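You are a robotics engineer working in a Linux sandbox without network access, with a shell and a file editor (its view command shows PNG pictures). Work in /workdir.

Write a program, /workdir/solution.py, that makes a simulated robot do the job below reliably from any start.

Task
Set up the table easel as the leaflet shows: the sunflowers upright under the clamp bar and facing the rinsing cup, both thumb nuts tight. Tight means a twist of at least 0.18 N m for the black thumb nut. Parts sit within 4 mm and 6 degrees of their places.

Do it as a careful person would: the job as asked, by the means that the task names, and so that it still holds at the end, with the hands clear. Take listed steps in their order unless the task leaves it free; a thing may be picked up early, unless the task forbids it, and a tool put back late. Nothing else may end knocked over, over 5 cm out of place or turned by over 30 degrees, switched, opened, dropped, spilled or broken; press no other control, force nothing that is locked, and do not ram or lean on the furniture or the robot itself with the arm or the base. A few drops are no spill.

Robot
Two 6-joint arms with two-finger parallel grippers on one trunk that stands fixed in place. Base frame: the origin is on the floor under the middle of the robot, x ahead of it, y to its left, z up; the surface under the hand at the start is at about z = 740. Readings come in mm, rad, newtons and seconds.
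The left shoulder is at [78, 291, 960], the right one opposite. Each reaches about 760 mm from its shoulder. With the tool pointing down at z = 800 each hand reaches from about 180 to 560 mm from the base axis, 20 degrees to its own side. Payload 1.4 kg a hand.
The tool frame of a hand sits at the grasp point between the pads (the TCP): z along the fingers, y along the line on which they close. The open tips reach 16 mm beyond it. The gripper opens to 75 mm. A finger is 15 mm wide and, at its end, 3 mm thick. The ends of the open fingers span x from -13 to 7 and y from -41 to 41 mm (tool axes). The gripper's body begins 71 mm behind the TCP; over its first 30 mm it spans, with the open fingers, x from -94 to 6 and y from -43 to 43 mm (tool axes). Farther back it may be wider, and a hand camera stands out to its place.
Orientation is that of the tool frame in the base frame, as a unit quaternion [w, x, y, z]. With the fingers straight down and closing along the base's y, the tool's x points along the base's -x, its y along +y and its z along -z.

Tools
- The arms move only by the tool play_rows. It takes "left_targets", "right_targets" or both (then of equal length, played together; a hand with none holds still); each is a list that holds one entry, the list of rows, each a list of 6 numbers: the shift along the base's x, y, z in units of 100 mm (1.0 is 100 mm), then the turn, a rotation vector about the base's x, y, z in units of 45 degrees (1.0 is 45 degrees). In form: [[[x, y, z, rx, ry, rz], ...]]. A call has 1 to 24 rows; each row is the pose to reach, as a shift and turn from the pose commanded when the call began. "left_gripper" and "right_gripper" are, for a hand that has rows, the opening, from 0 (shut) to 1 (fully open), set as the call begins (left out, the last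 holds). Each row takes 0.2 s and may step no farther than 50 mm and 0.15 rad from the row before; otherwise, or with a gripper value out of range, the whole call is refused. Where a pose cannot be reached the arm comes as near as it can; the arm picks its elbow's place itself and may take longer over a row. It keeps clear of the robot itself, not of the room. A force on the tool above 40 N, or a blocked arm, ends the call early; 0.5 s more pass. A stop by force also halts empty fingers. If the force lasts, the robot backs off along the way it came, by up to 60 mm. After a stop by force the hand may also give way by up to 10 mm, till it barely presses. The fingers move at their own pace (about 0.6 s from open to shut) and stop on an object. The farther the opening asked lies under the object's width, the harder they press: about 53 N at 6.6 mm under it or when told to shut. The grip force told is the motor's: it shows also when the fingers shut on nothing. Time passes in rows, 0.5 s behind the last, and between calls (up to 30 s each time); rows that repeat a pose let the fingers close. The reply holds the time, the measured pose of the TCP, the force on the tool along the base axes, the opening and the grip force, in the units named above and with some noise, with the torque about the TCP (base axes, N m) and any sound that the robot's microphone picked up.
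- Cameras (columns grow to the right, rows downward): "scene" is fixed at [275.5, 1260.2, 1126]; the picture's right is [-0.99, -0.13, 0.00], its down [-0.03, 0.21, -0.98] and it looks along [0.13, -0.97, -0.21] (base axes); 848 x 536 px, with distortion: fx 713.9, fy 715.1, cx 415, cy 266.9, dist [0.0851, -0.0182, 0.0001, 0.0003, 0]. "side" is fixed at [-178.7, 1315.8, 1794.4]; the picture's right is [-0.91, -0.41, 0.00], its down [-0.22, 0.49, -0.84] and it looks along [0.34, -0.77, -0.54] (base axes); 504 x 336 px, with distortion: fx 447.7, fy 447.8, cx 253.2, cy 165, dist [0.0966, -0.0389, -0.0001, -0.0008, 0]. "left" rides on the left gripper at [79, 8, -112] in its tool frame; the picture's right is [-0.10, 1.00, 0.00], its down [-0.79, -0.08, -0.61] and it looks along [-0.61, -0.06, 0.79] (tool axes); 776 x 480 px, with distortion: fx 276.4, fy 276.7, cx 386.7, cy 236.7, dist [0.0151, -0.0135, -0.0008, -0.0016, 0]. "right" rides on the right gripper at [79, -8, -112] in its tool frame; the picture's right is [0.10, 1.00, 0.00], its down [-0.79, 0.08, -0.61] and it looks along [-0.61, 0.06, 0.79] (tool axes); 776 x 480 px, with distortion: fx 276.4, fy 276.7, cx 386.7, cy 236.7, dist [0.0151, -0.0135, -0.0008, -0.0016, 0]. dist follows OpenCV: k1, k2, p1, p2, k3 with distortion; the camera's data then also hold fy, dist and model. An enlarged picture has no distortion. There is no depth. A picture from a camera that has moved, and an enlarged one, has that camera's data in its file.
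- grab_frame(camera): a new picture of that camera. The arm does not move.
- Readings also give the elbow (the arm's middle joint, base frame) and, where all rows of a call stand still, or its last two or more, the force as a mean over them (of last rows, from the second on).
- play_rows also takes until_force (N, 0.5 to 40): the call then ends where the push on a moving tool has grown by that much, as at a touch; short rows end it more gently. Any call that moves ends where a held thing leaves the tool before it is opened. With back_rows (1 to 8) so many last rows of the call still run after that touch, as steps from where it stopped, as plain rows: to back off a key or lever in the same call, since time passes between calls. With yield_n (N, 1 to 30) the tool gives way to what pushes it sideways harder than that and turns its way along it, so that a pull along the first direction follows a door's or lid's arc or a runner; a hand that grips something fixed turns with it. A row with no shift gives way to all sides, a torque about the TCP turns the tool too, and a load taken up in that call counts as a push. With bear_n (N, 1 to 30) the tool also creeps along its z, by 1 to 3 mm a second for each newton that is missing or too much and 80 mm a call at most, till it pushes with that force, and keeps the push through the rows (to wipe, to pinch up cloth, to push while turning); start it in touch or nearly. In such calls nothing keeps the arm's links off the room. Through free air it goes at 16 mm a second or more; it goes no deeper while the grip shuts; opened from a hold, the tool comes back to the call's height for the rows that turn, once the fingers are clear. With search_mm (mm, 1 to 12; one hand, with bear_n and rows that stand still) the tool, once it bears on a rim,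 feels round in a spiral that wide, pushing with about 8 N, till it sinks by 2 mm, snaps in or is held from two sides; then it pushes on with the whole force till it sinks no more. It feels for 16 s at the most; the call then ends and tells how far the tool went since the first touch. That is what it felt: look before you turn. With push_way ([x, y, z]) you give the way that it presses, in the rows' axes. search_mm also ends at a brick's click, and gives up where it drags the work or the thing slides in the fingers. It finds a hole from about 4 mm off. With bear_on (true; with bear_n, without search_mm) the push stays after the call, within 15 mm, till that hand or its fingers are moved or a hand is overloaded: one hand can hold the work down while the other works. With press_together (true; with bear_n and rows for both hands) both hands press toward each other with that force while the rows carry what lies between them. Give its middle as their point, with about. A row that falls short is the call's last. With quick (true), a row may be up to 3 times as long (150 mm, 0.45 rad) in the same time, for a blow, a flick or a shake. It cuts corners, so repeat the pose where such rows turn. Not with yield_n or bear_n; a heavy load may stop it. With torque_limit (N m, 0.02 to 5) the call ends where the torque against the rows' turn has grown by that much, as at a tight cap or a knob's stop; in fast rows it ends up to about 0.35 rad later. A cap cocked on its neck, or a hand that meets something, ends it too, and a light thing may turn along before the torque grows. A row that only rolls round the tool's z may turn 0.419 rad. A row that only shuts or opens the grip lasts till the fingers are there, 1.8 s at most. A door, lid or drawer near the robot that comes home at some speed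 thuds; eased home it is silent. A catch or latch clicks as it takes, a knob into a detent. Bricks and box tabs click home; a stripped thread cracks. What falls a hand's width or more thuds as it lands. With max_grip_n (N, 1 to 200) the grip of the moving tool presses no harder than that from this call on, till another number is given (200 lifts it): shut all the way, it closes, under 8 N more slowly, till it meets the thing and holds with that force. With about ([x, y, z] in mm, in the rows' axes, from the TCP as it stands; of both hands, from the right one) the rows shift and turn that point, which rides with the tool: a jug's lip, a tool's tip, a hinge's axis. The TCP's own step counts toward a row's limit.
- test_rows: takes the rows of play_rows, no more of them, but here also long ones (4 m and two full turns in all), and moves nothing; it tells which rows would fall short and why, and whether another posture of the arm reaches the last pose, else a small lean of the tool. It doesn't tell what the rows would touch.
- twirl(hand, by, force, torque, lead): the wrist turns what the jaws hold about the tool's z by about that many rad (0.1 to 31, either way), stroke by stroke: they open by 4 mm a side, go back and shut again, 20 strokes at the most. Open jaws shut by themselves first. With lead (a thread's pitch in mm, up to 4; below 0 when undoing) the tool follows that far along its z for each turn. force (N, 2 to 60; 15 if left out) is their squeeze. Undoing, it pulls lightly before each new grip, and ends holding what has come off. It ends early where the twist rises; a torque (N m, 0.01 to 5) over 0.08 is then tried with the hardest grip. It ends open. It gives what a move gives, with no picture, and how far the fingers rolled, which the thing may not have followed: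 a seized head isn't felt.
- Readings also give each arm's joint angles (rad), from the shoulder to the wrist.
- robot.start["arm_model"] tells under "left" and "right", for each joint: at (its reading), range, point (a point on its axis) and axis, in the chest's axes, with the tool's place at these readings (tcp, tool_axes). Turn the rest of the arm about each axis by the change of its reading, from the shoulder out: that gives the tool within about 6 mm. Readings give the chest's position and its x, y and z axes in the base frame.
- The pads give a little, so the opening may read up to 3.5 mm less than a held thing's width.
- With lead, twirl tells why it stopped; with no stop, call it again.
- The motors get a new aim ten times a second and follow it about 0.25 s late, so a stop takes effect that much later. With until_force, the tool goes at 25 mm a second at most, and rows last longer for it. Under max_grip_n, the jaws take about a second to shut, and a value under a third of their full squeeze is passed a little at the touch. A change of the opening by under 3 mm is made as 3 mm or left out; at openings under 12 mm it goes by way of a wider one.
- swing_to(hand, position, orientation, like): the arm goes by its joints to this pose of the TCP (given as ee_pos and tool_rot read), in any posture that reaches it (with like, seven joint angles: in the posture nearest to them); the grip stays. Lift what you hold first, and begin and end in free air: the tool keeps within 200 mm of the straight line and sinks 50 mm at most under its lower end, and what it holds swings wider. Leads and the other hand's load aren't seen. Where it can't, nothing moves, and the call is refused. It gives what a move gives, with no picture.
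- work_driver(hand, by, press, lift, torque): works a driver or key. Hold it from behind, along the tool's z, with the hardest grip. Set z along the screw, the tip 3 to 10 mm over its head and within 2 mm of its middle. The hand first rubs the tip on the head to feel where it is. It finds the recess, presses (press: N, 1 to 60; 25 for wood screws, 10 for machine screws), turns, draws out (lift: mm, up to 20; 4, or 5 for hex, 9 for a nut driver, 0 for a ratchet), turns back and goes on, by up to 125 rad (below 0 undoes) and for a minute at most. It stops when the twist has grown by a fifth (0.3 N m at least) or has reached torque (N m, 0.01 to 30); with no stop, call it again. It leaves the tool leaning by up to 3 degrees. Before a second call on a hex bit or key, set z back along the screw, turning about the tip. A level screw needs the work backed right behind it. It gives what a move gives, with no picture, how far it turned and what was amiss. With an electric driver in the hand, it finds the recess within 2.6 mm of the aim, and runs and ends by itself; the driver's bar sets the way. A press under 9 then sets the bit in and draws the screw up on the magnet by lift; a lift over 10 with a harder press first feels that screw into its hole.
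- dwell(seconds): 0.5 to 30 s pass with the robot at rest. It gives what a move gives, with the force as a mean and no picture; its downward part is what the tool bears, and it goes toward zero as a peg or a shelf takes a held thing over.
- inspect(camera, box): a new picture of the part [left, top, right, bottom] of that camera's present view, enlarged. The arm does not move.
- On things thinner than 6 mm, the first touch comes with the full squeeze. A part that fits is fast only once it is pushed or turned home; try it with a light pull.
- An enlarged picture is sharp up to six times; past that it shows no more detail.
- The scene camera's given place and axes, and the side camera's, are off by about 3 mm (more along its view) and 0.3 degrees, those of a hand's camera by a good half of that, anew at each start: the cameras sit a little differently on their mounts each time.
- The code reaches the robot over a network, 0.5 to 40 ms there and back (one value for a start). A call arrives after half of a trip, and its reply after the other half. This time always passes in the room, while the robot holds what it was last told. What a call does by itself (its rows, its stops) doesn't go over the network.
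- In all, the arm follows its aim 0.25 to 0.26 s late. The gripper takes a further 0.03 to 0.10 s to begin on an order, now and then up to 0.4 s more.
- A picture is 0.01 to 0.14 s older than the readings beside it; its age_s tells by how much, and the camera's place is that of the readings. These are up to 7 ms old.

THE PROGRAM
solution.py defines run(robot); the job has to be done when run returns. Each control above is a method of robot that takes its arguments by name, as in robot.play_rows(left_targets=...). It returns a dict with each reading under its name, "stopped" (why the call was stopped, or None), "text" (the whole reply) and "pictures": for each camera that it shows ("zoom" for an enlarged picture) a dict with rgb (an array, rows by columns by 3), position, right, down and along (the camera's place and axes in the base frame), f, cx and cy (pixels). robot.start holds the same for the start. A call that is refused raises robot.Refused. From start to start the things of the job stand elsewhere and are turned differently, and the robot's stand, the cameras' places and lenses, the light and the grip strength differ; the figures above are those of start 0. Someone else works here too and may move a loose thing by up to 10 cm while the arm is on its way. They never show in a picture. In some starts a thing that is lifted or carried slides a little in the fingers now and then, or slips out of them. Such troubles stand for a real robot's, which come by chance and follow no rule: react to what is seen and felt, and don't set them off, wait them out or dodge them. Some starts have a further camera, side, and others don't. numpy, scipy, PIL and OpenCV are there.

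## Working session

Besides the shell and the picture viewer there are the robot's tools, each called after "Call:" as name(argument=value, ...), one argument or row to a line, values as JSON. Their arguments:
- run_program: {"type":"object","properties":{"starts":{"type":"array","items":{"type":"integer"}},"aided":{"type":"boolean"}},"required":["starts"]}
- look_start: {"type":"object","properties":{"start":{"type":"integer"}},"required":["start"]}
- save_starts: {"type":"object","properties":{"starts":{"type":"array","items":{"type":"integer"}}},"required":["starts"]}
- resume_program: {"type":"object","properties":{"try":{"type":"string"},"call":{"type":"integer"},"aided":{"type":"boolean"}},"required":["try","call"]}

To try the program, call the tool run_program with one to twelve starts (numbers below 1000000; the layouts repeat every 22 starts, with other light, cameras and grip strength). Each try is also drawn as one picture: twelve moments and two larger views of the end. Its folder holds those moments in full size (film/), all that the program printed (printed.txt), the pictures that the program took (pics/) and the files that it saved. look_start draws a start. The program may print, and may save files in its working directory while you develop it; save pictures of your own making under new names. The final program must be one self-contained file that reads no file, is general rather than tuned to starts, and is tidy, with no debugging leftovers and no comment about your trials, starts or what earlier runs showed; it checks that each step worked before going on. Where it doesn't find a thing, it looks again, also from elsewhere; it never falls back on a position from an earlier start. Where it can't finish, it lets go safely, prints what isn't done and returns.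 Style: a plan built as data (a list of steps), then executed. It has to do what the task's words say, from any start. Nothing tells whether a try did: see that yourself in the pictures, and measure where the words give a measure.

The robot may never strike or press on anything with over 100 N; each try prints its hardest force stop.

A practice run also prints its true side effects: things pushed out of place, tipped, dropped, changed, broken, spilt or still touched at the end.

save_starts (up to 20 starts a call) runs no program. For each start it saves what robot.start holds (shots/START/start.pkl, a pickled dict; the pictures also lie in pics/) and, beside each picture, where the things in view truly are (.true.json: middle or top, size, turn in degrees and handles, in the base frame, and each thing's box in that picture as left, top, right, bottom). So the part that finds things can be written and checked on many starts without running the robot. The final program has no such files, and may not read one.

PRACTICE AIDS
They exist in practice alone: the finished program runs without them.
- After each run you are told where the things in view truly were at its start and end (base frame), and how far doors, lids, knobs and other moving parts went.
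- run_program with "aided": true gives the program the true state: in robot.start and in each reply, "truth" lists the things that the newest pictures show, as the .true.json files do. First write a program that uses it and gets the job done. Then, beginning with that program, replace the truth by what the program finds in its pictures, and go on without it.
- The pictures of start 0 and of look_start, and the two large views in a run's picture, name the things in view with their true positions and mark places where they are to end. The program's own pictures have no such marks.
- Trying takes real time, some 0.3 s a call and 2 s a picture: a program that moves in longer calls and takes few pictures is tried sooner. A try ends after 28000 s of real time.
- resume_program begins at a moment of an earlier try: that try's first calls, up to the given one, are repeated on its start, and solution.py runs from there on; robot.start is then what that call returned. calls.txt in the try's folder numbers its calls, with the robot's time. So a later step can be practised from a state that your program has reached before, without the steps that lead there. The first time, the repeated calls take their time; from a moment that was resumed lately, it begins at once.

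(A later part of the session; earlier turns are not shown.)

```bash
cd /workdir && cat src/f_rig.py src/g_grasps.py
```

```text
# ---------------------------------------------------------------- moving and looking

ROW_SHIFT, ROW_TURN, ROWS = 49.0, 0.147, 24
FRICTION = np.array([0.2, 0.75, 0.65, 0.55, 0.5, 0.4]) * DEG
FLEX = 0.08
STIFFNESS = np.array([70.0, 70.0, 60.0, 18.0, 22.0, 14.0]) * 1000


class Setback(Exception):
    """Something did not work out."""


class Drive:
    """Keeps, for one arm, the commanded pose and how far each joint trails its command."""

    def __init__(self, hand, q):
        self.hand, self.aim = hand, forward(hand, q)
        self.way, self.wanted = np.zeros(6), q
        self.lead = np.column_stack([np.zeros(6), FRICTION])
        self.spread = np.array([np.diag([0.5 * DEG, 0.2 * DEG]) ** 2] * 6)

    def command(self, path, way):
        """The commanded poses that drag the joints along a path, and the ways in which they last move."""
        commands, last = [], path[0].copy()
        way = way.copy()
        for q in path[1:]:
            moving = np.abs(q - last) > 0.02 * DEG
            way[moving], last[moving] = np.sign(q - last)[moving], q[moving]
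            commands.append(q + self.lead[:, 0] + way * self.lead[:, 1])
        return forward(self.hand, np.array(commands)), way

    def learn(self, before, q):
        trail, travel = inverse(self.hand, self.aim) - q, min(np.linalg.norm(q - before), 1.0)
        for k in np.flatnonzero(self.way):
            self.spread[k] += np.diag([0.3 * DEG, 0.1 * DEG]) ** 2 * (travel + 0.03)
            h = np.array([1.0, self.way[k]])
            gain = self.spread[k] @ h / (h @ self.spread[k] @ h + (0.18 * DEG) ** 2)
            self.lead[k] += gain * (trail[k] - h @ self.lead[k])
            self.spread[k] -= np.outer(gain, h @ self.spread[k])
        self.lead[:, 1] = np.clip(self.lead[:, 1], 0.5 * FRICTION, 2.0 * FRICTION)

    def reset(self, q):
        """After a stop the command is only known to lie near the arm."""
        self.aim, self.way = forward(self.hand, q), np.zeros(6)
        self.lead[:, 0] = 0.0
        self.spread[:, 0, 0] += (0.7 * DEG) ** 2


class Rig:
    def __init__(self, robot, world):
        self.robot, self.world, self.reply = robot, world, robot.start
        self.drives = {hand: Drive(hand, world.q[hand]) for hand in SIDE}

    def read(self, reply):
        self.reply = reply
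        for hand in SIDE:
            q = joints_of(hand, reply[hand + "_joint angles"])
            points, axes, T = chain(hand, q)
            J = np.cross(axes, T[:3, 3] - points).T
            self.world.moved(hand, q + J.T @ np.linalg.solve(J @ J.T + 4000 * np.eye(3), reply[hand + "_ee_pos"] - T[:3, 3]))
            self.world.opening[hand] = reply[hand + "_width"]
        return reply.get("stopped")

    def play(self, hand, poses, opening=None, **options):
        """Send commanded poses as rows; tells why the robot stopped early, if it did."""
        drive, steps = self.drives[hand], []
        for A, B in zip([drive.aim, *poses], poses):
            d, r = gap(A, B)
            n = int(max(np.linalg.norm(d) / ROW_SHIFT, np.linalg.norm(r) / ROW_TURN)) + 1
            steps += [between(A, B, k / n) for k in range(1, n + 1)]
        self.world.flexed(hand, np.zeros(6))
        if opening is not None:
            options[hand + "_gripper"] = float(np.clip(opening / 75.0, 0.0, 1.0))
        for first in range(0, len(steps), ROWS):
            rows = [np.r_[d / 100, r / (45 * DEG)].tolist() for d, r in (gap(drive.aim, T) for T in steps[first:first + ROWS])]
            try:
                stopped = self.read(self.robot.play_rows(**{hand + "_targets": [rows]}, **options))
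            except self.robot.Refused as refusal:
                raise Setback(f"a move was refused: {refusal}") from None
            drive.aim = steps[first:first + ROWS][-1]
            if stopped:
                drive.reset(self.world.q[hand])
                return stopped
        return None

    def follow(self, hand, postures, pace=1.0, **options):
        """Move through the postures, at a share of the top speed and gently at both ends."""
        drive, before = self.drives[hand], self.world.q[hand]
        corners = [before, *postures]
        fine = np.vstack([before] + [np.linspace(a, b, int(np.abs(b - a).max() / 0.02) + 2)[1:]
                                     for a, b in zip(corners, corners[1:])])
        T = forward(hand, fine)
        turns = np.arccos(np.clip(((T[1:, :3, :3] * T[:-1, :3, :3]).sum((1, 2)) - 1) / 2, -1, 1))
        shifts = np.linalg.norm(np.diff(T[:, :3, 3], axis=0), axis=1)
        length = np.r_[0.0, np.cumsum(np.maximum(shifts / 42.0, turns / 0.125) + 1e-9)] / pace
        count = int(length[-1] + 1.9) if length[-1] > 0.3 else 1
        speeds = np.minimum(np.minimum(np.arange(count) + 1.0, count - np.arange(count) - 0.4) / 2, 1.0)
        times = np.r_[0.0, np.cumsum(speeds)] / speeds.sum() * length[-1]
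        path = np.column_stack([np.interp(times, length, column) for column in fine.T])
        poses, drive.way = drive.command(path, drive.way)
        stopped = self.play(hand, poses, **options)
        if not stopped:
            drive.learn(before, self.world.q[hand])
        return stopped

    def slide(self, hand, *targets, pace=0.6, **options):
        """Move the tool on straight lines through true poses."""
        poses = []
        for A, B in zip([self.world.tool(hand), *targets], targets):
            d, r = gap(A, B)
            n = int(max(np.linalg.norm(d) / 12.0, np.linalg.norm(r) / 0.06)) + 1
            poses += [between(A, B, k / n) for k in range(1, n + 1)]
        return self.follow(hand, self.world.joints(hand, np.array(poses)), pace, **options)

    def settle(self, hand, T, point, shift=0.4, turn=0.4, tries=5):
        """Bring the tool to a pose so that a point fixed to it is within `shift` mm sideways; tells how far off it is."""
        for attempt in range(tries + 1):
            now = self.world.tool(hand)
            miss = apply(now @ inv(T), point) - point
            off = max(np.linalg.norm(miss * (1, 1, 0.4)), np.linalg.norm(gap(now, T)[1]) / DEG * shift / turn)
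            if off < shift or attempt == tries or self.slide(hand, T, pace=0.3):
                return off

    def bear(self, hand, poses, point, force, **options):
        """Move through true poses in touch with something, pushing at a point with a force besides."""
        drive, q = self.drives[hand], self.world.q[hand]
        points, axes, _ = chain(hand, q)
        strain = np.cross(axes, point - points) @ force / STIFFNESS
        path = np.vstack([q, self.world.joints(hand, np.array(poses)) + strain])
        commands, drive.way = drive.command(path, drive.way)
        stopped = self.play(hand, commands, **options)
        self.world.flexed(hand, FLEX * (self.world.q[hand] - path[-1]))
        return stopped

    def grip(self, hand, opening, rows=1, **options):
        return self.play(hand, [self.drives[hand].aim] * rows, opening, **options)

    def picture(self, camera, box=None):
        if box is None:
            picture = self.robot.grab_frame(camera=camera)["pictures"][camera]
        else:
            picture = self.robot.inspect(camera=camera, box=box)["pictures"]["zoom"]
        return View(picture)
# ---------------------------------------------------------------- grasps and seats

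PAD = np.array([-1.0, 0.0, 8.0])
Grasps = namedtuple("Grasps", "poses widths worth")
Seat = namedtuple("Seat", "pose mouths bases")


def turns_of(count):
    return np.array([pose(R=rot(EZ * 2 * math.pi * k / count)) for k in range(count)])


SYMMETRY = {kind: turns_of(dict(post=2, head=2, cup=24, nut=24).get(kind, 1)) for kind in SHAPES}


def grasp_pose(point, closing, down, lean):
    along = rot(closing * lean) @ down
    return pose(point, np.column_stack([np.cross(closing, along), closing, along])) @ pose(-PAD)


def build_grasps(kind):
    """Tool poses in a part's frame, as an array [grasp, symmetry], with their widths and how good they are."""
    found = []

    def add(point, closing, down, leans, width, worth, lift=True, sides=(1, -1)):
        for lean in np.array(leans) * DEG:
            rise = -down * 8.0 * (abs(math.cos(lean)) + abs(math.sin(lean))) * lift
            for side in sides:
                found.append((grasp_pose(point + rise, side * closing, down, side * lean), width, worth - 0.3 * lean ** 2))

    leans = (-52, -46, -38, -28, -15, 0, 15, 28, 38, 46, 52)
    if kind == "post":
        for z in (45, 80, 105, 135, 170, 205):
            add(np.array([0, 4.5, z]), EX, EY, (-30, -20, -10, 0, 10, 20, 35, 48), 26 if z < SHOULDER else 18, -abs(z - 90) / 200)
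    elif kind == "nut":
        add(3.0 * EZ, EY, -EZ, leans, 28, 0.0, sides=(1,))
    elif kind == "cup":
        add(24.0 * EZ, EY, -EZ, leans, 48, 0.0, sides=(1,))
        add(32.0 * EZ, EY, -EZ, (46, 52, 58, 64), 48, -0.2, sides=(1,))
    elif kind == "canvas":
        for x in (-30, -15, 0, 15, 30):
            add(np.array([x, 0, 118.0]), EY, -EZ, (-52, -46, -38, -28, -20, -10, 0, 10, 20, 28, 38, 46, 52), 15, -abs(x) / 200, lift=False)
        for x, z, some in ((83, 118, (15, 28, 40, 52, 62, 72, 82, 92)), (83, 85, (62, 72, 82, 92))):
            for s in (1, -1):
                add(np.array([s * x, 0.0, z]), EY, -EZ, s * np.array(some), 15, -0.2, lift=False)
    else:
        middle, width, floor, spots, arm = dict(foot=(0, 44, 21, (0, 30, 60, 95), 90), ledge=(-11, 50, 4, (0, 30, 86, 96), 250),
                                                clamp=(-12, 52, 3, (0, 25, 50, 70), 200), head=(0, 24, 2.5, (0, 30, 72), 200))[kind]
        for x in sorted({sign * spot for spot in spots for sign in (1, -1)}):
            add(np.array([x, middle, floor]), EY, -EZ, leans, width, -abs(x) / arm, sides=(1,) if kind == "head" else (1, -1))
    poses, widths, worth = (np.array(column) for column in zip(*found))
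    return Grasps(SYMMETRY[kind] @ poses[:, None], widths, worth)


GRASPS = {kind: build_grasps(kind) for kind in ("foot", "post", "ledge", "canvas", "clamp", "head", "nut", "cup")}


def build_seats():
    """Where each part belongs in the foot's frame, what it rests on, and the openings on its way down.

    An opening is given by the part's height above its place as it gets there, and by the play (mm) that it has.
    """
    base, posts = BEAM_TOP - MORTISE, ("post1", "post2")
    canvas, top, tip = base + SHOULDER + 26 - LEDGE_GROOVE, base + POST_TOP, base + STUD_TOP
    rows = dict(post1=((-POST_X, 0, base), [(BEAM_TOP, 0.5)], ("foot",)),
                post2=((POST_X, 0, base), [(BEAM_TOP, 0.5)], ("foot",)),
                ledge=((0, 0, base + SHOULDER), [(tip, 2.5), (top, 0.5)], posts),
                canvas=((0, GROOVE_Y, canvas), [(canvas + LEDGE_GROOVE, 0.7)], ("ledge",)),
                clamp=((0, 0, canvas + 130 - CLAMP_GROOVE), [(tip, 2.5), (top, 0.5), (canvas + 130, None)], posts),
                head=((0, 0, top), [(tip, 0.6)], posts),
                nut1=((-POST_X, 0, top + 14), [(tip, 0.5)], posts[:1]),
                nut2=((POST_X, 0, top + 14), [(tip, 0.5)], posts[1:]),
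                cup=((0, RECESS_Y, PLATE_TOP - RECESS), [(PLATE_TOP, 0.7)], ("foot",)))
    return {name: Seat(pose(place), [(z - place[2], play) for z, play in mouths], bases)
            for name, (place, mouths, bases) in rows.items()}


SEATS = build_seats()
```

```bash
cd /workdir && cat src/j_hands.py
```

```text
# ---------------------------------------------------------------- handling the parts

GRIP = dict(cup=18.0, canvas=30.0, nut=30.0)
PARKED = {hand: inverse(hand, pose((205, 500 * s, 975), tool_axes(0.95 * s, 0.25))) for hand, s in SIDE.items()}


class Hands:
    def __init__(self, rig, eyes, planner):
        self.rig, self.eyes, self.planner, self.world = rig, eyes, planner, rig.world
        self.foot, self.grips = self.world.parts["foot"], {}

    def space(self, hand, opening=0.0):
        world = self.world
        load = [part for part in world.present() if world.carrier(part) == hand]
        return Space(world, hand, max(opening, world.opening[hand]), upright=any(part.kind == "cup" for part in load),
                     load=[(part.shape, inv(world.tool(hand)) @ world.place(part)) for part in load])

    def check(self, hand, stopped):
        """Raise if the held part is gone or the move was cut short."""
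        part = self.world.held(hand)
        if part and self.world.opening[hand] < self.grips[hand].width - 6:
            self.rig.grip(hand, self.grips[hand].width + 0.7 * GAPE)
            self.lose(part)
            raise Setback(f"the {part.kind} slipped out of the fingers")
        if stopped:
            raise Setback(f"the {hand} arm stopped: {stopped}")

    def lose(self, part):
        """A part is not where it was thought to be: it has fallen along its way down, or lies somewhere else."""
        world, T = self.world, self.world.place(part)
        part.last, part.fitted = T[:3, 3], False
        if part is self.foot:
            world.put(part, None, flat_pose(*T[:2, 3], yaw_of(T)), doubt((5, 5, 0.05), (0.02, 0.02, 3)))
        elif isinstance(part.parent, str) and self.engaged(part, 25.0):
            world.attach(part, self.foot)
        elif part.parent is not None:
            part.parent = part.local = None
        part.sure = False

    def confirm(self, parts, cameras, points=None):
        missing = self.eyes.watch(parts, cameras, points)
        for part in missing:
            if part.parent is None:
                self.lose(part)
        if missing:
            raise Setback(f"the {missing[0].kind} is not where it was expected")

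    # Through free air

    def travel(self, hand, q, opening=None, then=()):
        """Go to a posture; the other arm first gets out of its way, and of the postures that follow."""
        space = self.space(hand, opening or 0.0)
        way = space.route(self.world.q[hand], q) if space.gap_to_other(np.array([q, *then])).min() > 25 else None
        if way is None and not np.allclose(self.world.q[OTHER[hand]], PARKED[OTHER[hand]], atol=0.1):
            self.park(OTHER[hand])
            way = self.space(hand, opening or 0.0).route(self.world.q[hand], q)
        self.go(hand, way, opening)

    def go(self, hand, way, opening=None):
        if way is None:
            raise Setback(f"the {hand} arm has no free way")
        for q in way[1:]:
            self.check(hand, self.rig.follow(hand, [q], 0.7 if self.world.held(hand) else 1.0, opening=opening))

    def park(self, hand):
        self.go(hand, self.space(hand).route(self.world.q[hand], PARKED[hand]))

    def slide(self, hand, *targets, **options):
        self.check(hand, self.rig.slide(hand, *targets, **options))

    # Taking and letting go

    def pads(self, hand):
        return self.world.tool(hand) @ pose(PAD)

    def grasp(self, part, hold):
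        """Go to a part, looking at it on the way, and shut the fingers on it."""
        world, hand, before = self.world, hold.hand, self.world.place(part)

        def aim(distance):
            T = world.place(part)
            if np.linalg.norm(apply(T, part.shape.corners) - apply(before, part.shape.corners), axis=1).max() > 18:
                raise Setback(f"the {part.kind} has moved")
            return backoff(rocked(T, T @ hold.tool, hold.tilt)[0], distance)

        opening = min(hold.width + (GAPE + 40 * abs(hold.tilt) if part.parent is None else 0.7 * GAPE), 75.0)
        self.travel(hand, world.joints(hand, aim(55.0)), opening, then=[world.joints(hand, aim(0.0))])
        self.confirm([part], [hand, "scene"])
        self.slide(hand, aim(20.0))
        self.confirm([part], [hand], around(apply(aim(0.0), PAD), 90))
        self.slide(hand, aim(10.0), aim(1.5), pace=0.3)
        self.rig.settle(hand, aim(0.0), apply(aim(0.0), PAD), 1.2, 1.2, 3)
        if hold.tilt:
            T = world.place(part)
            self.rig.bear(hand, [between(aim(0.0), rocked(T, T @ hold.tool, hold.tilt)[1], s) for s in np.linspace(0.1, 1, 10)],
                          T[:3, 3], np.zeros(3), opening=0.0, max_grip_n=6.0)
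            part.local = turned(T, T[:3, 0] * hold.tilt, T[:3, 3])
            world.loosen(part, doubt(3.0, 4.0))
        self.shut(part, hold)

    def squeeze(self, hand, width, force):
        """Shut the fingers; tells whether they came to rest on something of this width."""
        for _ in range(4):
            self.rig.grip(hand, 0.0, max_grip_n=force)
            excess = self.world.opening[hand] - width
            if excess < 0.7 and self.rig.reply[hand + "_grasp_force"] > 0.6 * min(force, 40.0):
                break
        return -5.0 < excess < 2.5

    def shut(self, part, hold, force=None):
        world, hand = self.world, hold.hand
        if not self.squeeze(hand, hold.width, force or GRIP.get(part.kind, 200.0)):
            self.rig.grip(hand, min(hold.width + GAPE, 75.0))
            self.withdraw(hand)
            raise Setback(f"the fingers did not get hold of the {part.kind}")
        self.grips[hand], part.fitted = hold, False
        part.rest = part.local if part.parent is None else part.rest
        world.attach(part, hand)
        world.loosen(part, doubt((0.7, 2.0, 0.7), (1.5, 1.0, 1.5)), self.pads(hand))
        world.assume(part, hand, inv(hold.tool), self.pads(hand), doubt((30, 0.3, 30), (0.4, 30, 0.3)))

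    def review(self, hand, cameras, size, points=None, others=()):
        """Look how the held part sits; it may have slid between the pads by about `size` mm or degrees."""
        part = self.world.held(hand)
        self.world.loosen(part, doubt((size, 0.05, size), (0.1, size, 0.1)), self.pads(hand))
        self.confirm([part, *others], cameras, points)

    def pick(self, part, hold):
        self.grasp(part, hold)
        up = self.world.place(part)[:3, 2] if hold.tilt else EZ
        T = self.world.tool(hold.hand)
        self.slide(hold.hand, shifted(T, 18 * up), shifted(T, 18 * up + (LIFT - 18) * EZ), pace=0.3)
        self.review(hold.hand, [hold.hand, "scene"], 2.0)

    def release(self, hand, parent):
        """Ease the push, open the fingers and draw back."""
        world, part = self.world, self.world.held(hand)
        self.rig.bear(hand, [world.tool(hand)], world.tool(hand)[:3, 3], np.zeros(3))
        self.rig.grip(hand, min(self.grips[hand].width + 0.7 * GAPE, 75.0))
        world.attach(part, parent)
        world.loosen(part, doubt(1.0, 1.0))
        self.withdraw(hand)
        return part

    def withdraw(self, hand):
        T = self.world.tool(hand)
        ways = [backoff(T, 55.0), shifted(T, -55 * T[:3, 2]), shifted(T, 55 * EZ), backoff(T, 28.0), shifted(T, -28 * T[:3, 2])]
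        q = self.world.joints(hand, np.array([[between(T, B, s) for s in (0.15, 0.3, 0.6, 1.0)] for B in ways]))
        gaps = self.space(hand).clearance(q.reshape(-1, 6)).reshape(len(ways), -1)
        scores = np.minimum(gaps.min(1), 4.0) + 0.1 * np.minimum(gaps[:, -1], 20.0) + 100 * np.minimum(slack(q).min(1), 0.0)
        self.slide(hand, ways[np.argmax(scores - 0.1 * np.arange(len(ways)))], pace=0.35)

    def orient(self, hand, scores):
        """Give the held part the one of its equivalent frames that scores best where it is going."""
        part, hold = self.world.held(hand), self.grips[hand]
        if scores[hold.index].max() == NONE:
            raise Setback(f"the {part.kind} cannot be taken to its place as it is held")
        tool = GRASPS[part.kind].poses[hold.index, scores[hold.index].argmax()]
        self.world.relabel(part, hold.tool @ inv(tool))
        self.grips[hand] = hold._replace(tool=tool)

    def put_down(self, hand, spot):
        """Set the held part on the table."""
        world, part = self.world, self.world.held(hand)
        only = (np.arange(len(GRASPS[part.kind].worth)) == self.grips[hand].index)[:, None]
        self.orient(hand, self.planner.holds(hand, part, spot, self.planner.scene(), among=only))
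        self.travel(hand, world.joints(hand, shifted(spot, LIFT * EZ) @ inv(part.local)), then=[world.joints(hand, spot @ inv(part.local))])
        self.review(hand, [hand, "scene"], 3.0)
        self.slide(hand, shifted(spot, 7 * EZ) @ inv(part.local), pace=0.4)
        self.rig.settle(hand, shifted(spot, 5 * EZ) @ inv(part.local), spot[:3, 3], 1.5, 0.8, 2)
        self.touch_down(hand, spot)
        self.let_stand(hand, spot)

    def touch_down(self, hand, spot):
        part = self.world.held(hand)
        for _ in range(10):
            height = self.world.place(part)[2, 3] - spot[2, 3]
            self.check(hand, self.rig.bear(hand, [shifted(spot, (height - k) * EZ) @ inv(part.local) for k in (1.5, 3.0)],
                                           spot[:3, 3], -1.0 * EZ * (height < 2)))
            now = self.world.place(part)[2, 3] - spot[2, 3]
            if now < -4 or now < 1.5 and height - now < 1.0:
                break

    def let_stand(self, hand, spot):
        """Let go of a part that stands on the table as `spot` does, and look where it is."""
        world, part = self.world, self.release(hand, None)
        T, middle = world.place(part), pose(apply(world.place(part), part.shape.middle))
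        level = turned(spot, rotvec(T[:3, :3] @ spot[:3, :3].T) * EZ, spot[:3, 3])
        level[:2, 3] += (middle[:3, 3] - apply(level, part.shape.middle))[:2]
        world.put(part, None, level, np.zeros(6))
        world.loosen(part, doubt((3, 3, 0.05), (0.02, 0.02, 2)), middle)
        self.confirm([part], [hand, "scene"])

    def move_foot(self, hold, way):
        world, hand = self.world, hold.hand
        self.travel(hand, world.joints(hand, backoff(way[0] @ hold.tool, 55.0)), then=world.joints(hand, way @ hold.tool))
        self.grasp(self.foot, hold)
        lifted = way[1, 2, 3] > TABLE + 1
        targets = [shifted(T, (2.0 if k < len(way) - 2 or not lifted else 8.0) * EZ) @ inv(self.foot.local) for k, T in enumerate(way[1:])]
        self.slide(hand, *targets, pace=0.35)
        if lifted:
            self.review(hand, [hand, "scene"], 3.0)
        self.touch_down(hand, way[-1])
        self.let_stand(hand, way[-1])

    # Fitting a part

    def seat(self, part, height=0.0):
        """The pose that a part should have at a height above its place, going by what it rests on."""
        world, seat, site = self.world, SEATS[part.name], self.world.place(self.foot)
        T = site @ shifted(seat.pose, height * EZ)
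        if seat.bases == ("foot",):
            return T
        moves = [world.place(world.parts[name]) @ inv(site @ SEATS[name].pose) for name in seat.bases]
        if len(moves) == 1:
            return moves[0] @ T
        a, b = (apply(move @ T, x * EX) for move, x in zip(moves, (-POST_X, POST_X)))
        return pose((a + b) / 2, rot(EZ * np.cross(T[:3, 0], unit(b - a))[2]) @ T[:3, :3])

    def height(self, part):
        return (inv(self.seat(part)) @ self.world.place(part))[2, 3]

    def misfit(self, part, height=None):
        """How far (mm) and how askew (degrees) a part is from the line to its place, or from one height on it."""
        D = inv(self.seat(part, self.height(part) if height is None else height)) @ self.world.place(part)
        turn = math.acos(min(D[2, 2], 1.0)) if part.kind in ("nut", "cup") else np.linalg.norm(rotvec(D[:3, :3]))
        return np.linalg.norm(D[:3, 3]), turn / DEG

    def engaged(self, part, above=0.0):
        """Whether a part is in line with its place and below the first opening on its way, or so far above it."""
        if part is self.foot:
            return False
        shift, turn = self.misfit(part)
        return shift < 9 and turn < 12 and -8 < self.height(part) < SEATS[part.name].mouths[0][0] + above

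    def caught(self, part):
        """Whether a part is so far down its way that it would stay in it when let go of."""
        mouth = min(mouth for mouth, play in SEATS[part.name].mouths if play) if part is not self.foot else 0.0
        return self.engaged(part) and self.height(part) < mouth - min(mouth / 3, 8.0)

    def aim(self, part, height, sideways=(0, 0), yaw=0.0):
        return self.seat(part, height) @ pose((*sideways, 0), rot(EZ * yaw)) @ inv(part.local)

    def focus(self, part, height):
        """Points around the spot where a part meets what it goes on."""
        half = np.clip(part.shape.hi[0] + 25, 50, 110)
        return apply(self.seat(part, height), [(x, y, z) for x in (-half, half) for y in (-40, 40) for z in (-55, 60)])

    def bases(self, part):
        return [self.world.parts[name] for name in SEATS[part.name].bases]

    def examine(self, hand, part, size):
        """Look from all sides how the held part stands to its place; either may have moved by about `size`."""
        self.world.loosen(self.foot, doubt((size, size, 0.05), (0.1 * size, 0.1 * size, size / 2)))
        self.review(hand, self.eyes.fixed[:1] + [OTHER[hand], hand] + self.eyes.fixed[1:], size,
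                    self.focus(part, self.height(part)), self.bases(part))

    def bring(self, hand):
        """Carry the held part over its place, with the other hand's camera set to watch."""
        world, part = self.world, self.world.held(hand)
        self.orient(hand, self.planner.seat_scores(hand, part, world.place(self.foot), self.planner.scene()))
        top = SEATS[part.name].mouths[0][0]
        down = world.joints(hand, np.array([self.aim(part, top + HOVER), self.aim(part, top / 2), self.aim(part, 0.0)]))
        if slack(down).min() < 0:
            raise Setback(f"the {part.kind} cannot be taken to its place as it is held")
        higher = [q for q in world.joints(hand, np.array([self.aim(part, top + h) for h in (32, 24)])) if slack(q) > 0.02]
        self.travel(hand, (higher + [down[0]])[0], then=down)
        self.station(OTHER[hand], part, down)
        self.examine(hand, part, 3.0)

    def station(self, hand, part, keep_clear):
        points = self.focus(part, SEATS[part.name].mouths[0][0] - 10)
        for q in self.eyes.best_viewpoints(hand, points, part, self.bases(part), keep_clear):
            way = self.space(hand).route(self.world.q[hand], q)
            if way:
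                return self.go(hand, way)

    def align(self, hand, part, mouth, play):
        """Stop just above an opening and set the part over it."""
        if self.height(part) > mouth + 7:
            self.slide(hand, self.aim(part, mouth + 7), pace=0.3)
        self.examine(hand, part, 0.7)
        self.rig.settle(hand, self.aim(part, mouth + 3.5), self.seat(part, mouth + 3.5)[:3, 3], play * 1.3, 0.5, 4)
        self.check(hand, None)

    def sink(self, hand, part, end, step):
        """Lower the part to a height, working it round where it catches; tells whether it got there."""
        stalls, catches, lowest = 0, 0, self.height(part)
        while stalls < 7 and catches < 14:
            height = self.height(part)
            if height < end + 0.7 or stalls and end == 0 and lowest < 2.5:
                return True
            goal = lowest - (2.5 if stalls else np.clip(lowest - end, 2.5, step))
            if stalls:
                angles, radius = np.arange(8) * math.pi / 4 * (-1) ** stalls, min(1.2 + 0.6 * stalls, 3.2)
                poses = [self.aim(part, goal, (radius * math.cos(a), radius * math.sin(a)), 0.4 * radius * DEG * math.sin(1.5 * a))
                         for a in angles]
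            else:
                poses = [self.aim(part, h) for h in np.linspace(height, goal, 3)[1:-1]]
            self.check(hand, self.rig.bear(hand, poses + [self.aim(part, goal)], self.seat(part, height)[:3, 3], -min(stalls, 4) * EZ))
            stalls = stalls + 1 if lowest - self.height(part) < max(0.3 * (lowest - goal), 1.2 * bool(stalls)) else 0
            catches, lowest = catches + bool(stalls), min(lowest, self.height(part))
            if stalls in (2, 4, 6):
                self.examine(hand, part, 1.5)
                lowest = self.height(part)
        return False

    def insert(self, hand):
        part = self.world.held(hand)
        for mouth, play in SEATS[part.name].mouths:
            if self.height(part) > mouth - 4:
                if play:
                    self.align(hand, part, mouth, play)
                if not (self.sink(hand, part, mouth + 3, 10.0) and self.sink(hand, part, max(mouth - 5, 0), 2.5)):
                    raise Setback(f"the {part.kind} does not go in")
        if not self.sink(hand, part, 0, 10.0):
            raise Setback(f"the {part.kind} does not go all the way down")
        self.check(hand, self.rig.bear(hand, [self.aim(part, self.height(part) - 2)] * 2, self.seat(part)[:3, 3], -4.0 * EZ))

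    def lift_out(self, hand):
        part = self.world.held(hand)
        top = SEATS[part.name].mouths[0][0] + HOVER
        self.slide(hand, *[self.aim(part, h) for h in np.linspace(self.height(part), top, 4)[1:]], pace=0.25)

    def suppose(self, part, height):
        """Take a part to be on its way down at about this height, with the play that it has there."""
        self.world.put(part, self.foot, inv(self.world.place(self.foot)) @ self.seat(part, height), np.zeros(6))
        play = doubt((3.0, 0.6, 2.0), (2.0, 0.5, 0.5)) if part.kind == "canvas" else doubt((0.6, 0.6, 2.0), 0.9)
        self.world.loosen(part, play, self.seat(part, height + min(part.shape.middle[2], 20.0)))

    def inspect(self, part, cameras):
        """Look whether a part that has been let go of sits in its place."""
        self.world.loosen(self.foot, doubt((1.5, 1.5, 0.05), (0.05, 0.05, 1.0)))
        self.suppose(part, 0.0)
        if self.eyes.watch([self.foot, part], cameras, self.focus(part, 0.0)):
            part.sure = False
            raise Setback(f"the {part.kind} does not show in its place")
        shift, turn = self.misfit(part, min(self.height(part), 0.0))
        part.fitted = shift < 3.0 and turn < 4.0
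        if not part.fitted:
            raise Setback(f"the {part.kind} sits {shift:.0f} mm and {turn:.0f} degrees off its place")

    def trace(self, part):
        """Look along a part's way down for where it has come to rest."""
        world, top = self.world, SEATS[part.name].mouths[0][0]
        world.loosen(self.foot, doubt((3, 3, 0.05), (0.05, 0.05, 2.0)))
        self.confirm([self.foot], self.eyes.fixed + list(SIDE), np.vstack([self.focus(part, 0.0), self.focus(part, top)]))
        heights, backing = np.linspace(0, top, int(top / 7) + 2), []
        for height in heights:
            self.suppose(part, height)
            backing.append(sum(self.eyes.backing(part)) * (1.0 if height else 1.05))
        self.suppose(part, heights[np.argmax(backing)])
        if not self.eyes.accept(part):
            self.lose(part)
```

```bash
cd /workdir && cat src/k_nuts.py src/l_job.py
```

```text
# ---------------------------------------------------------------- turning the nuts

TWIST, NUT_GRIP = 0.25, 25.0


class Wrench:
    """Turns a nut about its stud, stroke by stroke."""

    def __init__(self, hands):
        self.hands, self.rig, self.world, self.planner = hands, hands.rig, hands.world, hands.planner

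    def arc(self, part, hold, height, start, end):
        seat = self.hands.seat(part, height)
        return np.array([seat @ pose(R=rot(-EZ * a)) @ hold.tool for a in np.linspace(start, end, int(abs(end - start) / 0.14) + 2)])

    def start(self, hand):
        """Set the held nut on its stud."""
        hands, part = self.hands, self.world.held(hand)
        (mouth, play), = SEATS[part.name].mouths
        hands.align(hand, part, mouth, play)
        for _ in range(10):
            height = hands.height(part)
            poses = [hands.aim(part, height - 1.5, (math.cos(a), math.sin(a))) for a in np.arange(4 * (height < mouth + 1.5)) * math.pi / 2]
            hands.check(hand, self.rig.bear(hand, poses + [hands.aim(part, height - 2.0)], hands.seat(part, height)[:3, 3], -1.0 * EZ * bool(poses)))
            if poses and height - hands.height(part) < 0.5:
                break
        hands.examine(hand, part, 0.7)

    def turn(self, hand, angle):
        hands, part = self.hands, self.world.held(hand)
        height = hands.height(part)
        marks = [0.0, 0.14, angle / 2, angle]
        for a0, a1 in zip(marks, marks[1:]):
            poses = [hands.aim(part, height - 0.5, yaw=-a) for a in np.linspace(a0, a1, int((a1 - a0) / 0.141) + 2)[1:]]
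            stopped = self.rig.bear(hand, poses, hands.seat(part, height)[:3, 3], -1.5 * EZ, torque_limit=TWIST)
            hands.check(hand, None)
            if stopped:
                break
        return stopped

    def probe(self, hand):
        hands, part = self.hands, self.world.held(hand)
        height, first = hands.height(part), None
        for k in range(1, 22):
            self.rig.bear(hand, [hands.aim(part, height - 0.5, yaw=-k * 2.5 * DEG)], hands.seat(part, height)[:3, 3], -5.0 * EZ)
            twist = self.rig.reply[hand + "_ft_torque"][2]
            first = twist if first is None else first
            print("   PROBE", k * 2.5, twist, self.rig.reply["text"][-120:].replace("\n", " | ") if "sound" in self.rig.reply["text"] else "")
            if abs(twist - first) > 0.5:
                break

    def tighten(self, hand):
        hands, world, part = self.hands, self.world, self.world.held(hand)
        self.start(hand)
        angle = (STROKE - 1) * 15 * DEG
        hold, stroke = self.planner.stroke(hand, part, hands.seat(part, 4.0))
        last = False
        for count in range(40):
            before = yaw_of(world.place(hands.foot))
            stopped = self.probe(hand) if last else self.turn(hand, angle)
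            height = hands.height(part)
            self.rig.bear(hand, [world.tool(hand)], world.tool(hand)[:3, 3], np.zeros(3), opening=hold.width + 0.7 * GAPE)
            hands.suppose(part, height)
            world.loosen(hands.foot, doubt((1.5, 1.5, 0.05), (0.05, 0.05, 3.0)), hands.seat(part))
            hands.confirm([part] + hands.bases(part), ["scene", OTHER[hand]], hands.focus(part, 0.0))
            height = hands.height(part)
            moved = wrap(yaw_of(world.place(hands.foot)) - before) / DEG
            print(f"   STROKE {count} {angle / DEG:.0f} h {height:.1f} easel turned {moved:.1f} {hands.misfit(part)} stopped {stopped}")
            if last:
                break
            last = abs(moved) > 4 or stopped and height < 1.5
            if count == 0:
                hands.withdraw(hand)
                arc = world.joints(hand, self.arc(part, hold, height, 0.0, stroke))
                hands.travel(hand, world.joints(hand, backoff(hands.seat(part, height) @ hold.tool, 40.0)), then=arc)
                if hands.space(hand).gap_to_other(arc).min() < 25 or np.allclose(world.q[OTHER[hand]], PARKED[OTHER[hand]], atol=0.1):
                    hands.station(OTHER[hand], part, arc[::3])
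                hands.slide(hand, backoff(hands.seat(part, height) @ hold.tool, 15.0), pace=0.4)
                hands.confirm([part], [hand], hands.focus(part, 0.0))
                hands.slide(hand, hands.seat(part, height) @ hold.tool, pace=0.3)
            else:
                done = -rotvec(world.tool(hand)[:3, :3] @ (hands.seat(part) @ hold.tool)[:3, :3].T)[2] % (2 * math.pi)
                hands.slide(hand, *self.arc(part, hold, height, min(done, stroke) if done < 5 else 0.0, 0.0)[1:], pace=1.0)
            self.rig.settle(hand, hands.seat(part, height) @ hold.tool, hands.seat(part, height)[:3, 3], 1.3, 1.5, 2)
            hands.suppose(part, height)
            hands.shut(part, hold, NUT_GRIP)
            angle = stroke
        hands.withdraw(hand)
        part.fitted = True
# ---------------------------------------------------------------- the job

Step = namedtuple("Step", "text action part")
ATTEMPTS = 6
LOOKOUTS = [{hand: inverse(hand, pose((x, y * s, z), tool_axes(heading * s, lean))) for hand, s in SIDE.items()}
            for x, y, z, heading, lean in ((330, 280, 1080, -0.15, 0.6), (300, 440, 1080, 0.2, 0.55), (420, 200, 1100, -0.3, 0.5))]


class Job:
    def __init__(self, robot):
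        self.world = World(robot.start)
        self.rig, self.planner = Rig(robot, self.world), Planner(self.world)
        self.eyes, self.finder = Eyes(self.rig), Finder(self.rig)
        self.hands = Hands(self.rig, self.eyes, self.planner)
        self.wrench, self.foot = Wrench(self.hands), self.hands.foot

    # Finding

    def look_from(self, postures, fallen):
        """Take each free hand to the first of its postures that it has a way to, and look."""
        for hand, some in postures.items():
            for q in () if self.world.held(hand) else some:
                space = self.hands.space(hand)
                way = space.clearance(q[None])[0] > CRUISE and space.route(self.world.q[hand], q, 120)
                if way:
                    self.hands.go(hand, way)
                    break
        self.finder.scan(list(SIDE) + self.eyes.fixed, fallen)

    def locate(self, parts):
        """Find those of the parts whose place is not known, looking from ever more places."""
        for part in parts:
            if not part.sure and part.parent is self.foot:
                self.locate([self.foot])
                self.hands.trace(part)
        for round_ in range(len(LOOKOUTS) + 3):
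            missing = [part for part in parts if not part.sure]
            if not missing:
                return
            postures = {hand: [q] for hand, q in LOOKOUTS[round_ - 1].items()} if 0 < round_ <= len(LOOKOUTS) else {}
            if round_ > len(LOOKOUTS) and missing[0].last is not None:
                target = np.r_[missing[0].last[:2], TABLE]
                postures = {hand: self.eyes.viewpoints(hand, target, (330,), (45, 70))[round_ % 2::2][::3] for hand in SIDE}
            self.look_from(postures, fallen=round_ > 1 or missing[0].rest is not None and not missing[0].known)
        missing = [part.kind for part in parts if not part.sure]
        if missing:
            raise Setback("cannot find the " + ", ".join(missing))

    # Steps

    def survey(self, _):
        self.look_from({}, False)
        self.look_from({hand: [q] for hand, q in LOOKOUTS[0].items()}, False)
        self.locate([self.foot] + [self.world.parts[name] for name in SEATS])
        self.planner.rim = np.vstack([apply(self.world.place(part), part.shape.corners) for part in self.world.present()])

    def site(self, part):
        """Move the foot if the steps from this part on are easier with it elsewhere; tells whether it did."""
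        names = list(SEATS)[list(SEATS).index(part.name):]
        self.locate([self.foot] + [self.world.parts[name] for name in names])
        move = self.planner.better_site(names)
        if move:
            self.hands.move_foot(*move)
        return bool(move)

    def fetch(self, part):
        """Get a part in hand, by a hold with which it can go on to its place; returns the hand."""
        hands, planner = self.hands, self.planner
        for _ in range(5):
            self.locate([self.foot, part])
            if self.world.carrier(part):
                return part.parent
            if part.parent is self.foot:
                hold, spot = planner.regrip(part, hands.seat(part), planner.scene(part)), None
            else:
                hold, spot = planner.transfer(part, self.world.place(self.foot), planner.scene(part))
            if hold is None and not self.site(part):
                break
            if hold:
                (hands.grasp if part.parent else hands.pick)(part, hold)
            if spot is not None:
                hands.put_down(hold.hand, spot)
        raise Setback(f"found no way to take the {part.kind} to its place")

    def fit(self, part):
        hands = self.hands
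        self.locate([self.foot, part])
        if part.parent is self.foot and hands.height(part) < 3.0:
            return hands.inspect(part, self.eyes.fixed + list(SIDE))
        hand = self.fetch(part)
        if not hands.engaged(part):
            hands.bring(hand)
        hands.insert(hand)
        hands.release(hand, self.foot)
        hands.inspect(part, ["scene", OTHER[hand], hand])

    def screw(self, part):
        hand = self.fetch(part)
        if not self.hands.engaged(part):
            self.hands.bring(hand)
        self.wrench.tighten(hand)

    def finish(self, _):
        for hand in SIDE:
            self.hands.park(hand)

    # When something goes wrong

    def recover(self, attempt):
        """Leave the arms free for another try; every other time a held part is put down, to be taken anew."""
        hands, world = self.hands, self.world
        for hand in SIDE:
            part = world.held(hand)
            if part is self.foot:
                spot = flat_pose(*world.place(part)[:2, 3], yaw_of(world.place(part)))
                hands.touch_down(hand, spot)
                hands.let_stand(hand, spot)
            elif part and hands.caught(part):
                hands.release(hand, self.foot).sure = False
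            elif part:
                if hands.engaged(part):
                    hands.lift_out(hand)
                if attempt % 2 and (part.kind != "canvas" or attempt == ATTEMPTS - 1):
                    hands.put_down(hand, self.planner.aside(hands.grips[hand], part))
            elif hands.space(hand).clearance(world.q[hand][None])[0] < 12:
                hands.withdraw(hand)

    def carry_out(self, step):
        """Do a step, trying again after each setback; tells whether it is done."""
        for attempt in range(ATTEMPTS):
            try:
                step.action(self, self.world.parts.get(step.part))
                return True
            except Setback as setback:
                print(f"{step.text}: {setback}")
            for _ in range(2):
                try:
                    self.recover(attempt)
                    break
                except Setback as setback:
                    print(f"making ready again: {setback}")
        return False


PLAN = [Step("find the parts", Job.survey, None),
        Step("stand the foot within reach", Job.site, "post1"),
        Step("put the first upright into the foot", Job.fit, "post1"),
        Step("put the second upright into the foot", Job.fit, "post2"),
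        Step("stand the easel within reach", Job.site, "ledge"),
        Step("slide the ledge down the uprights", Job.fit, "ledge"),
        Step("stand the canvas in the ledge", Job.fit, "canvas"),
        Step("slide the clamp bar onto the canvas", Job.fit, "clamp"),
        Step("put the head bar on the studs", Job.fit, "head"),
        Step("tighten the first thumb nut", Job.screw, "nut1"),
        Step("tighten the second thumb nut", Job.screw, "nut2"),
        Step("set the rinsing cup in its recess", Job.fit, "cup"),
        Step("take the hands clear", Job.finish, None)]


def run(robot):
    job = Job(robot)
    for done, step in enumerate(PLAN):
        if not job.carry_out(step):
            print("Not done: " + "; ".join(step.text for step in PLAN[done:]))
            return
    print("The easel is set up.")
```

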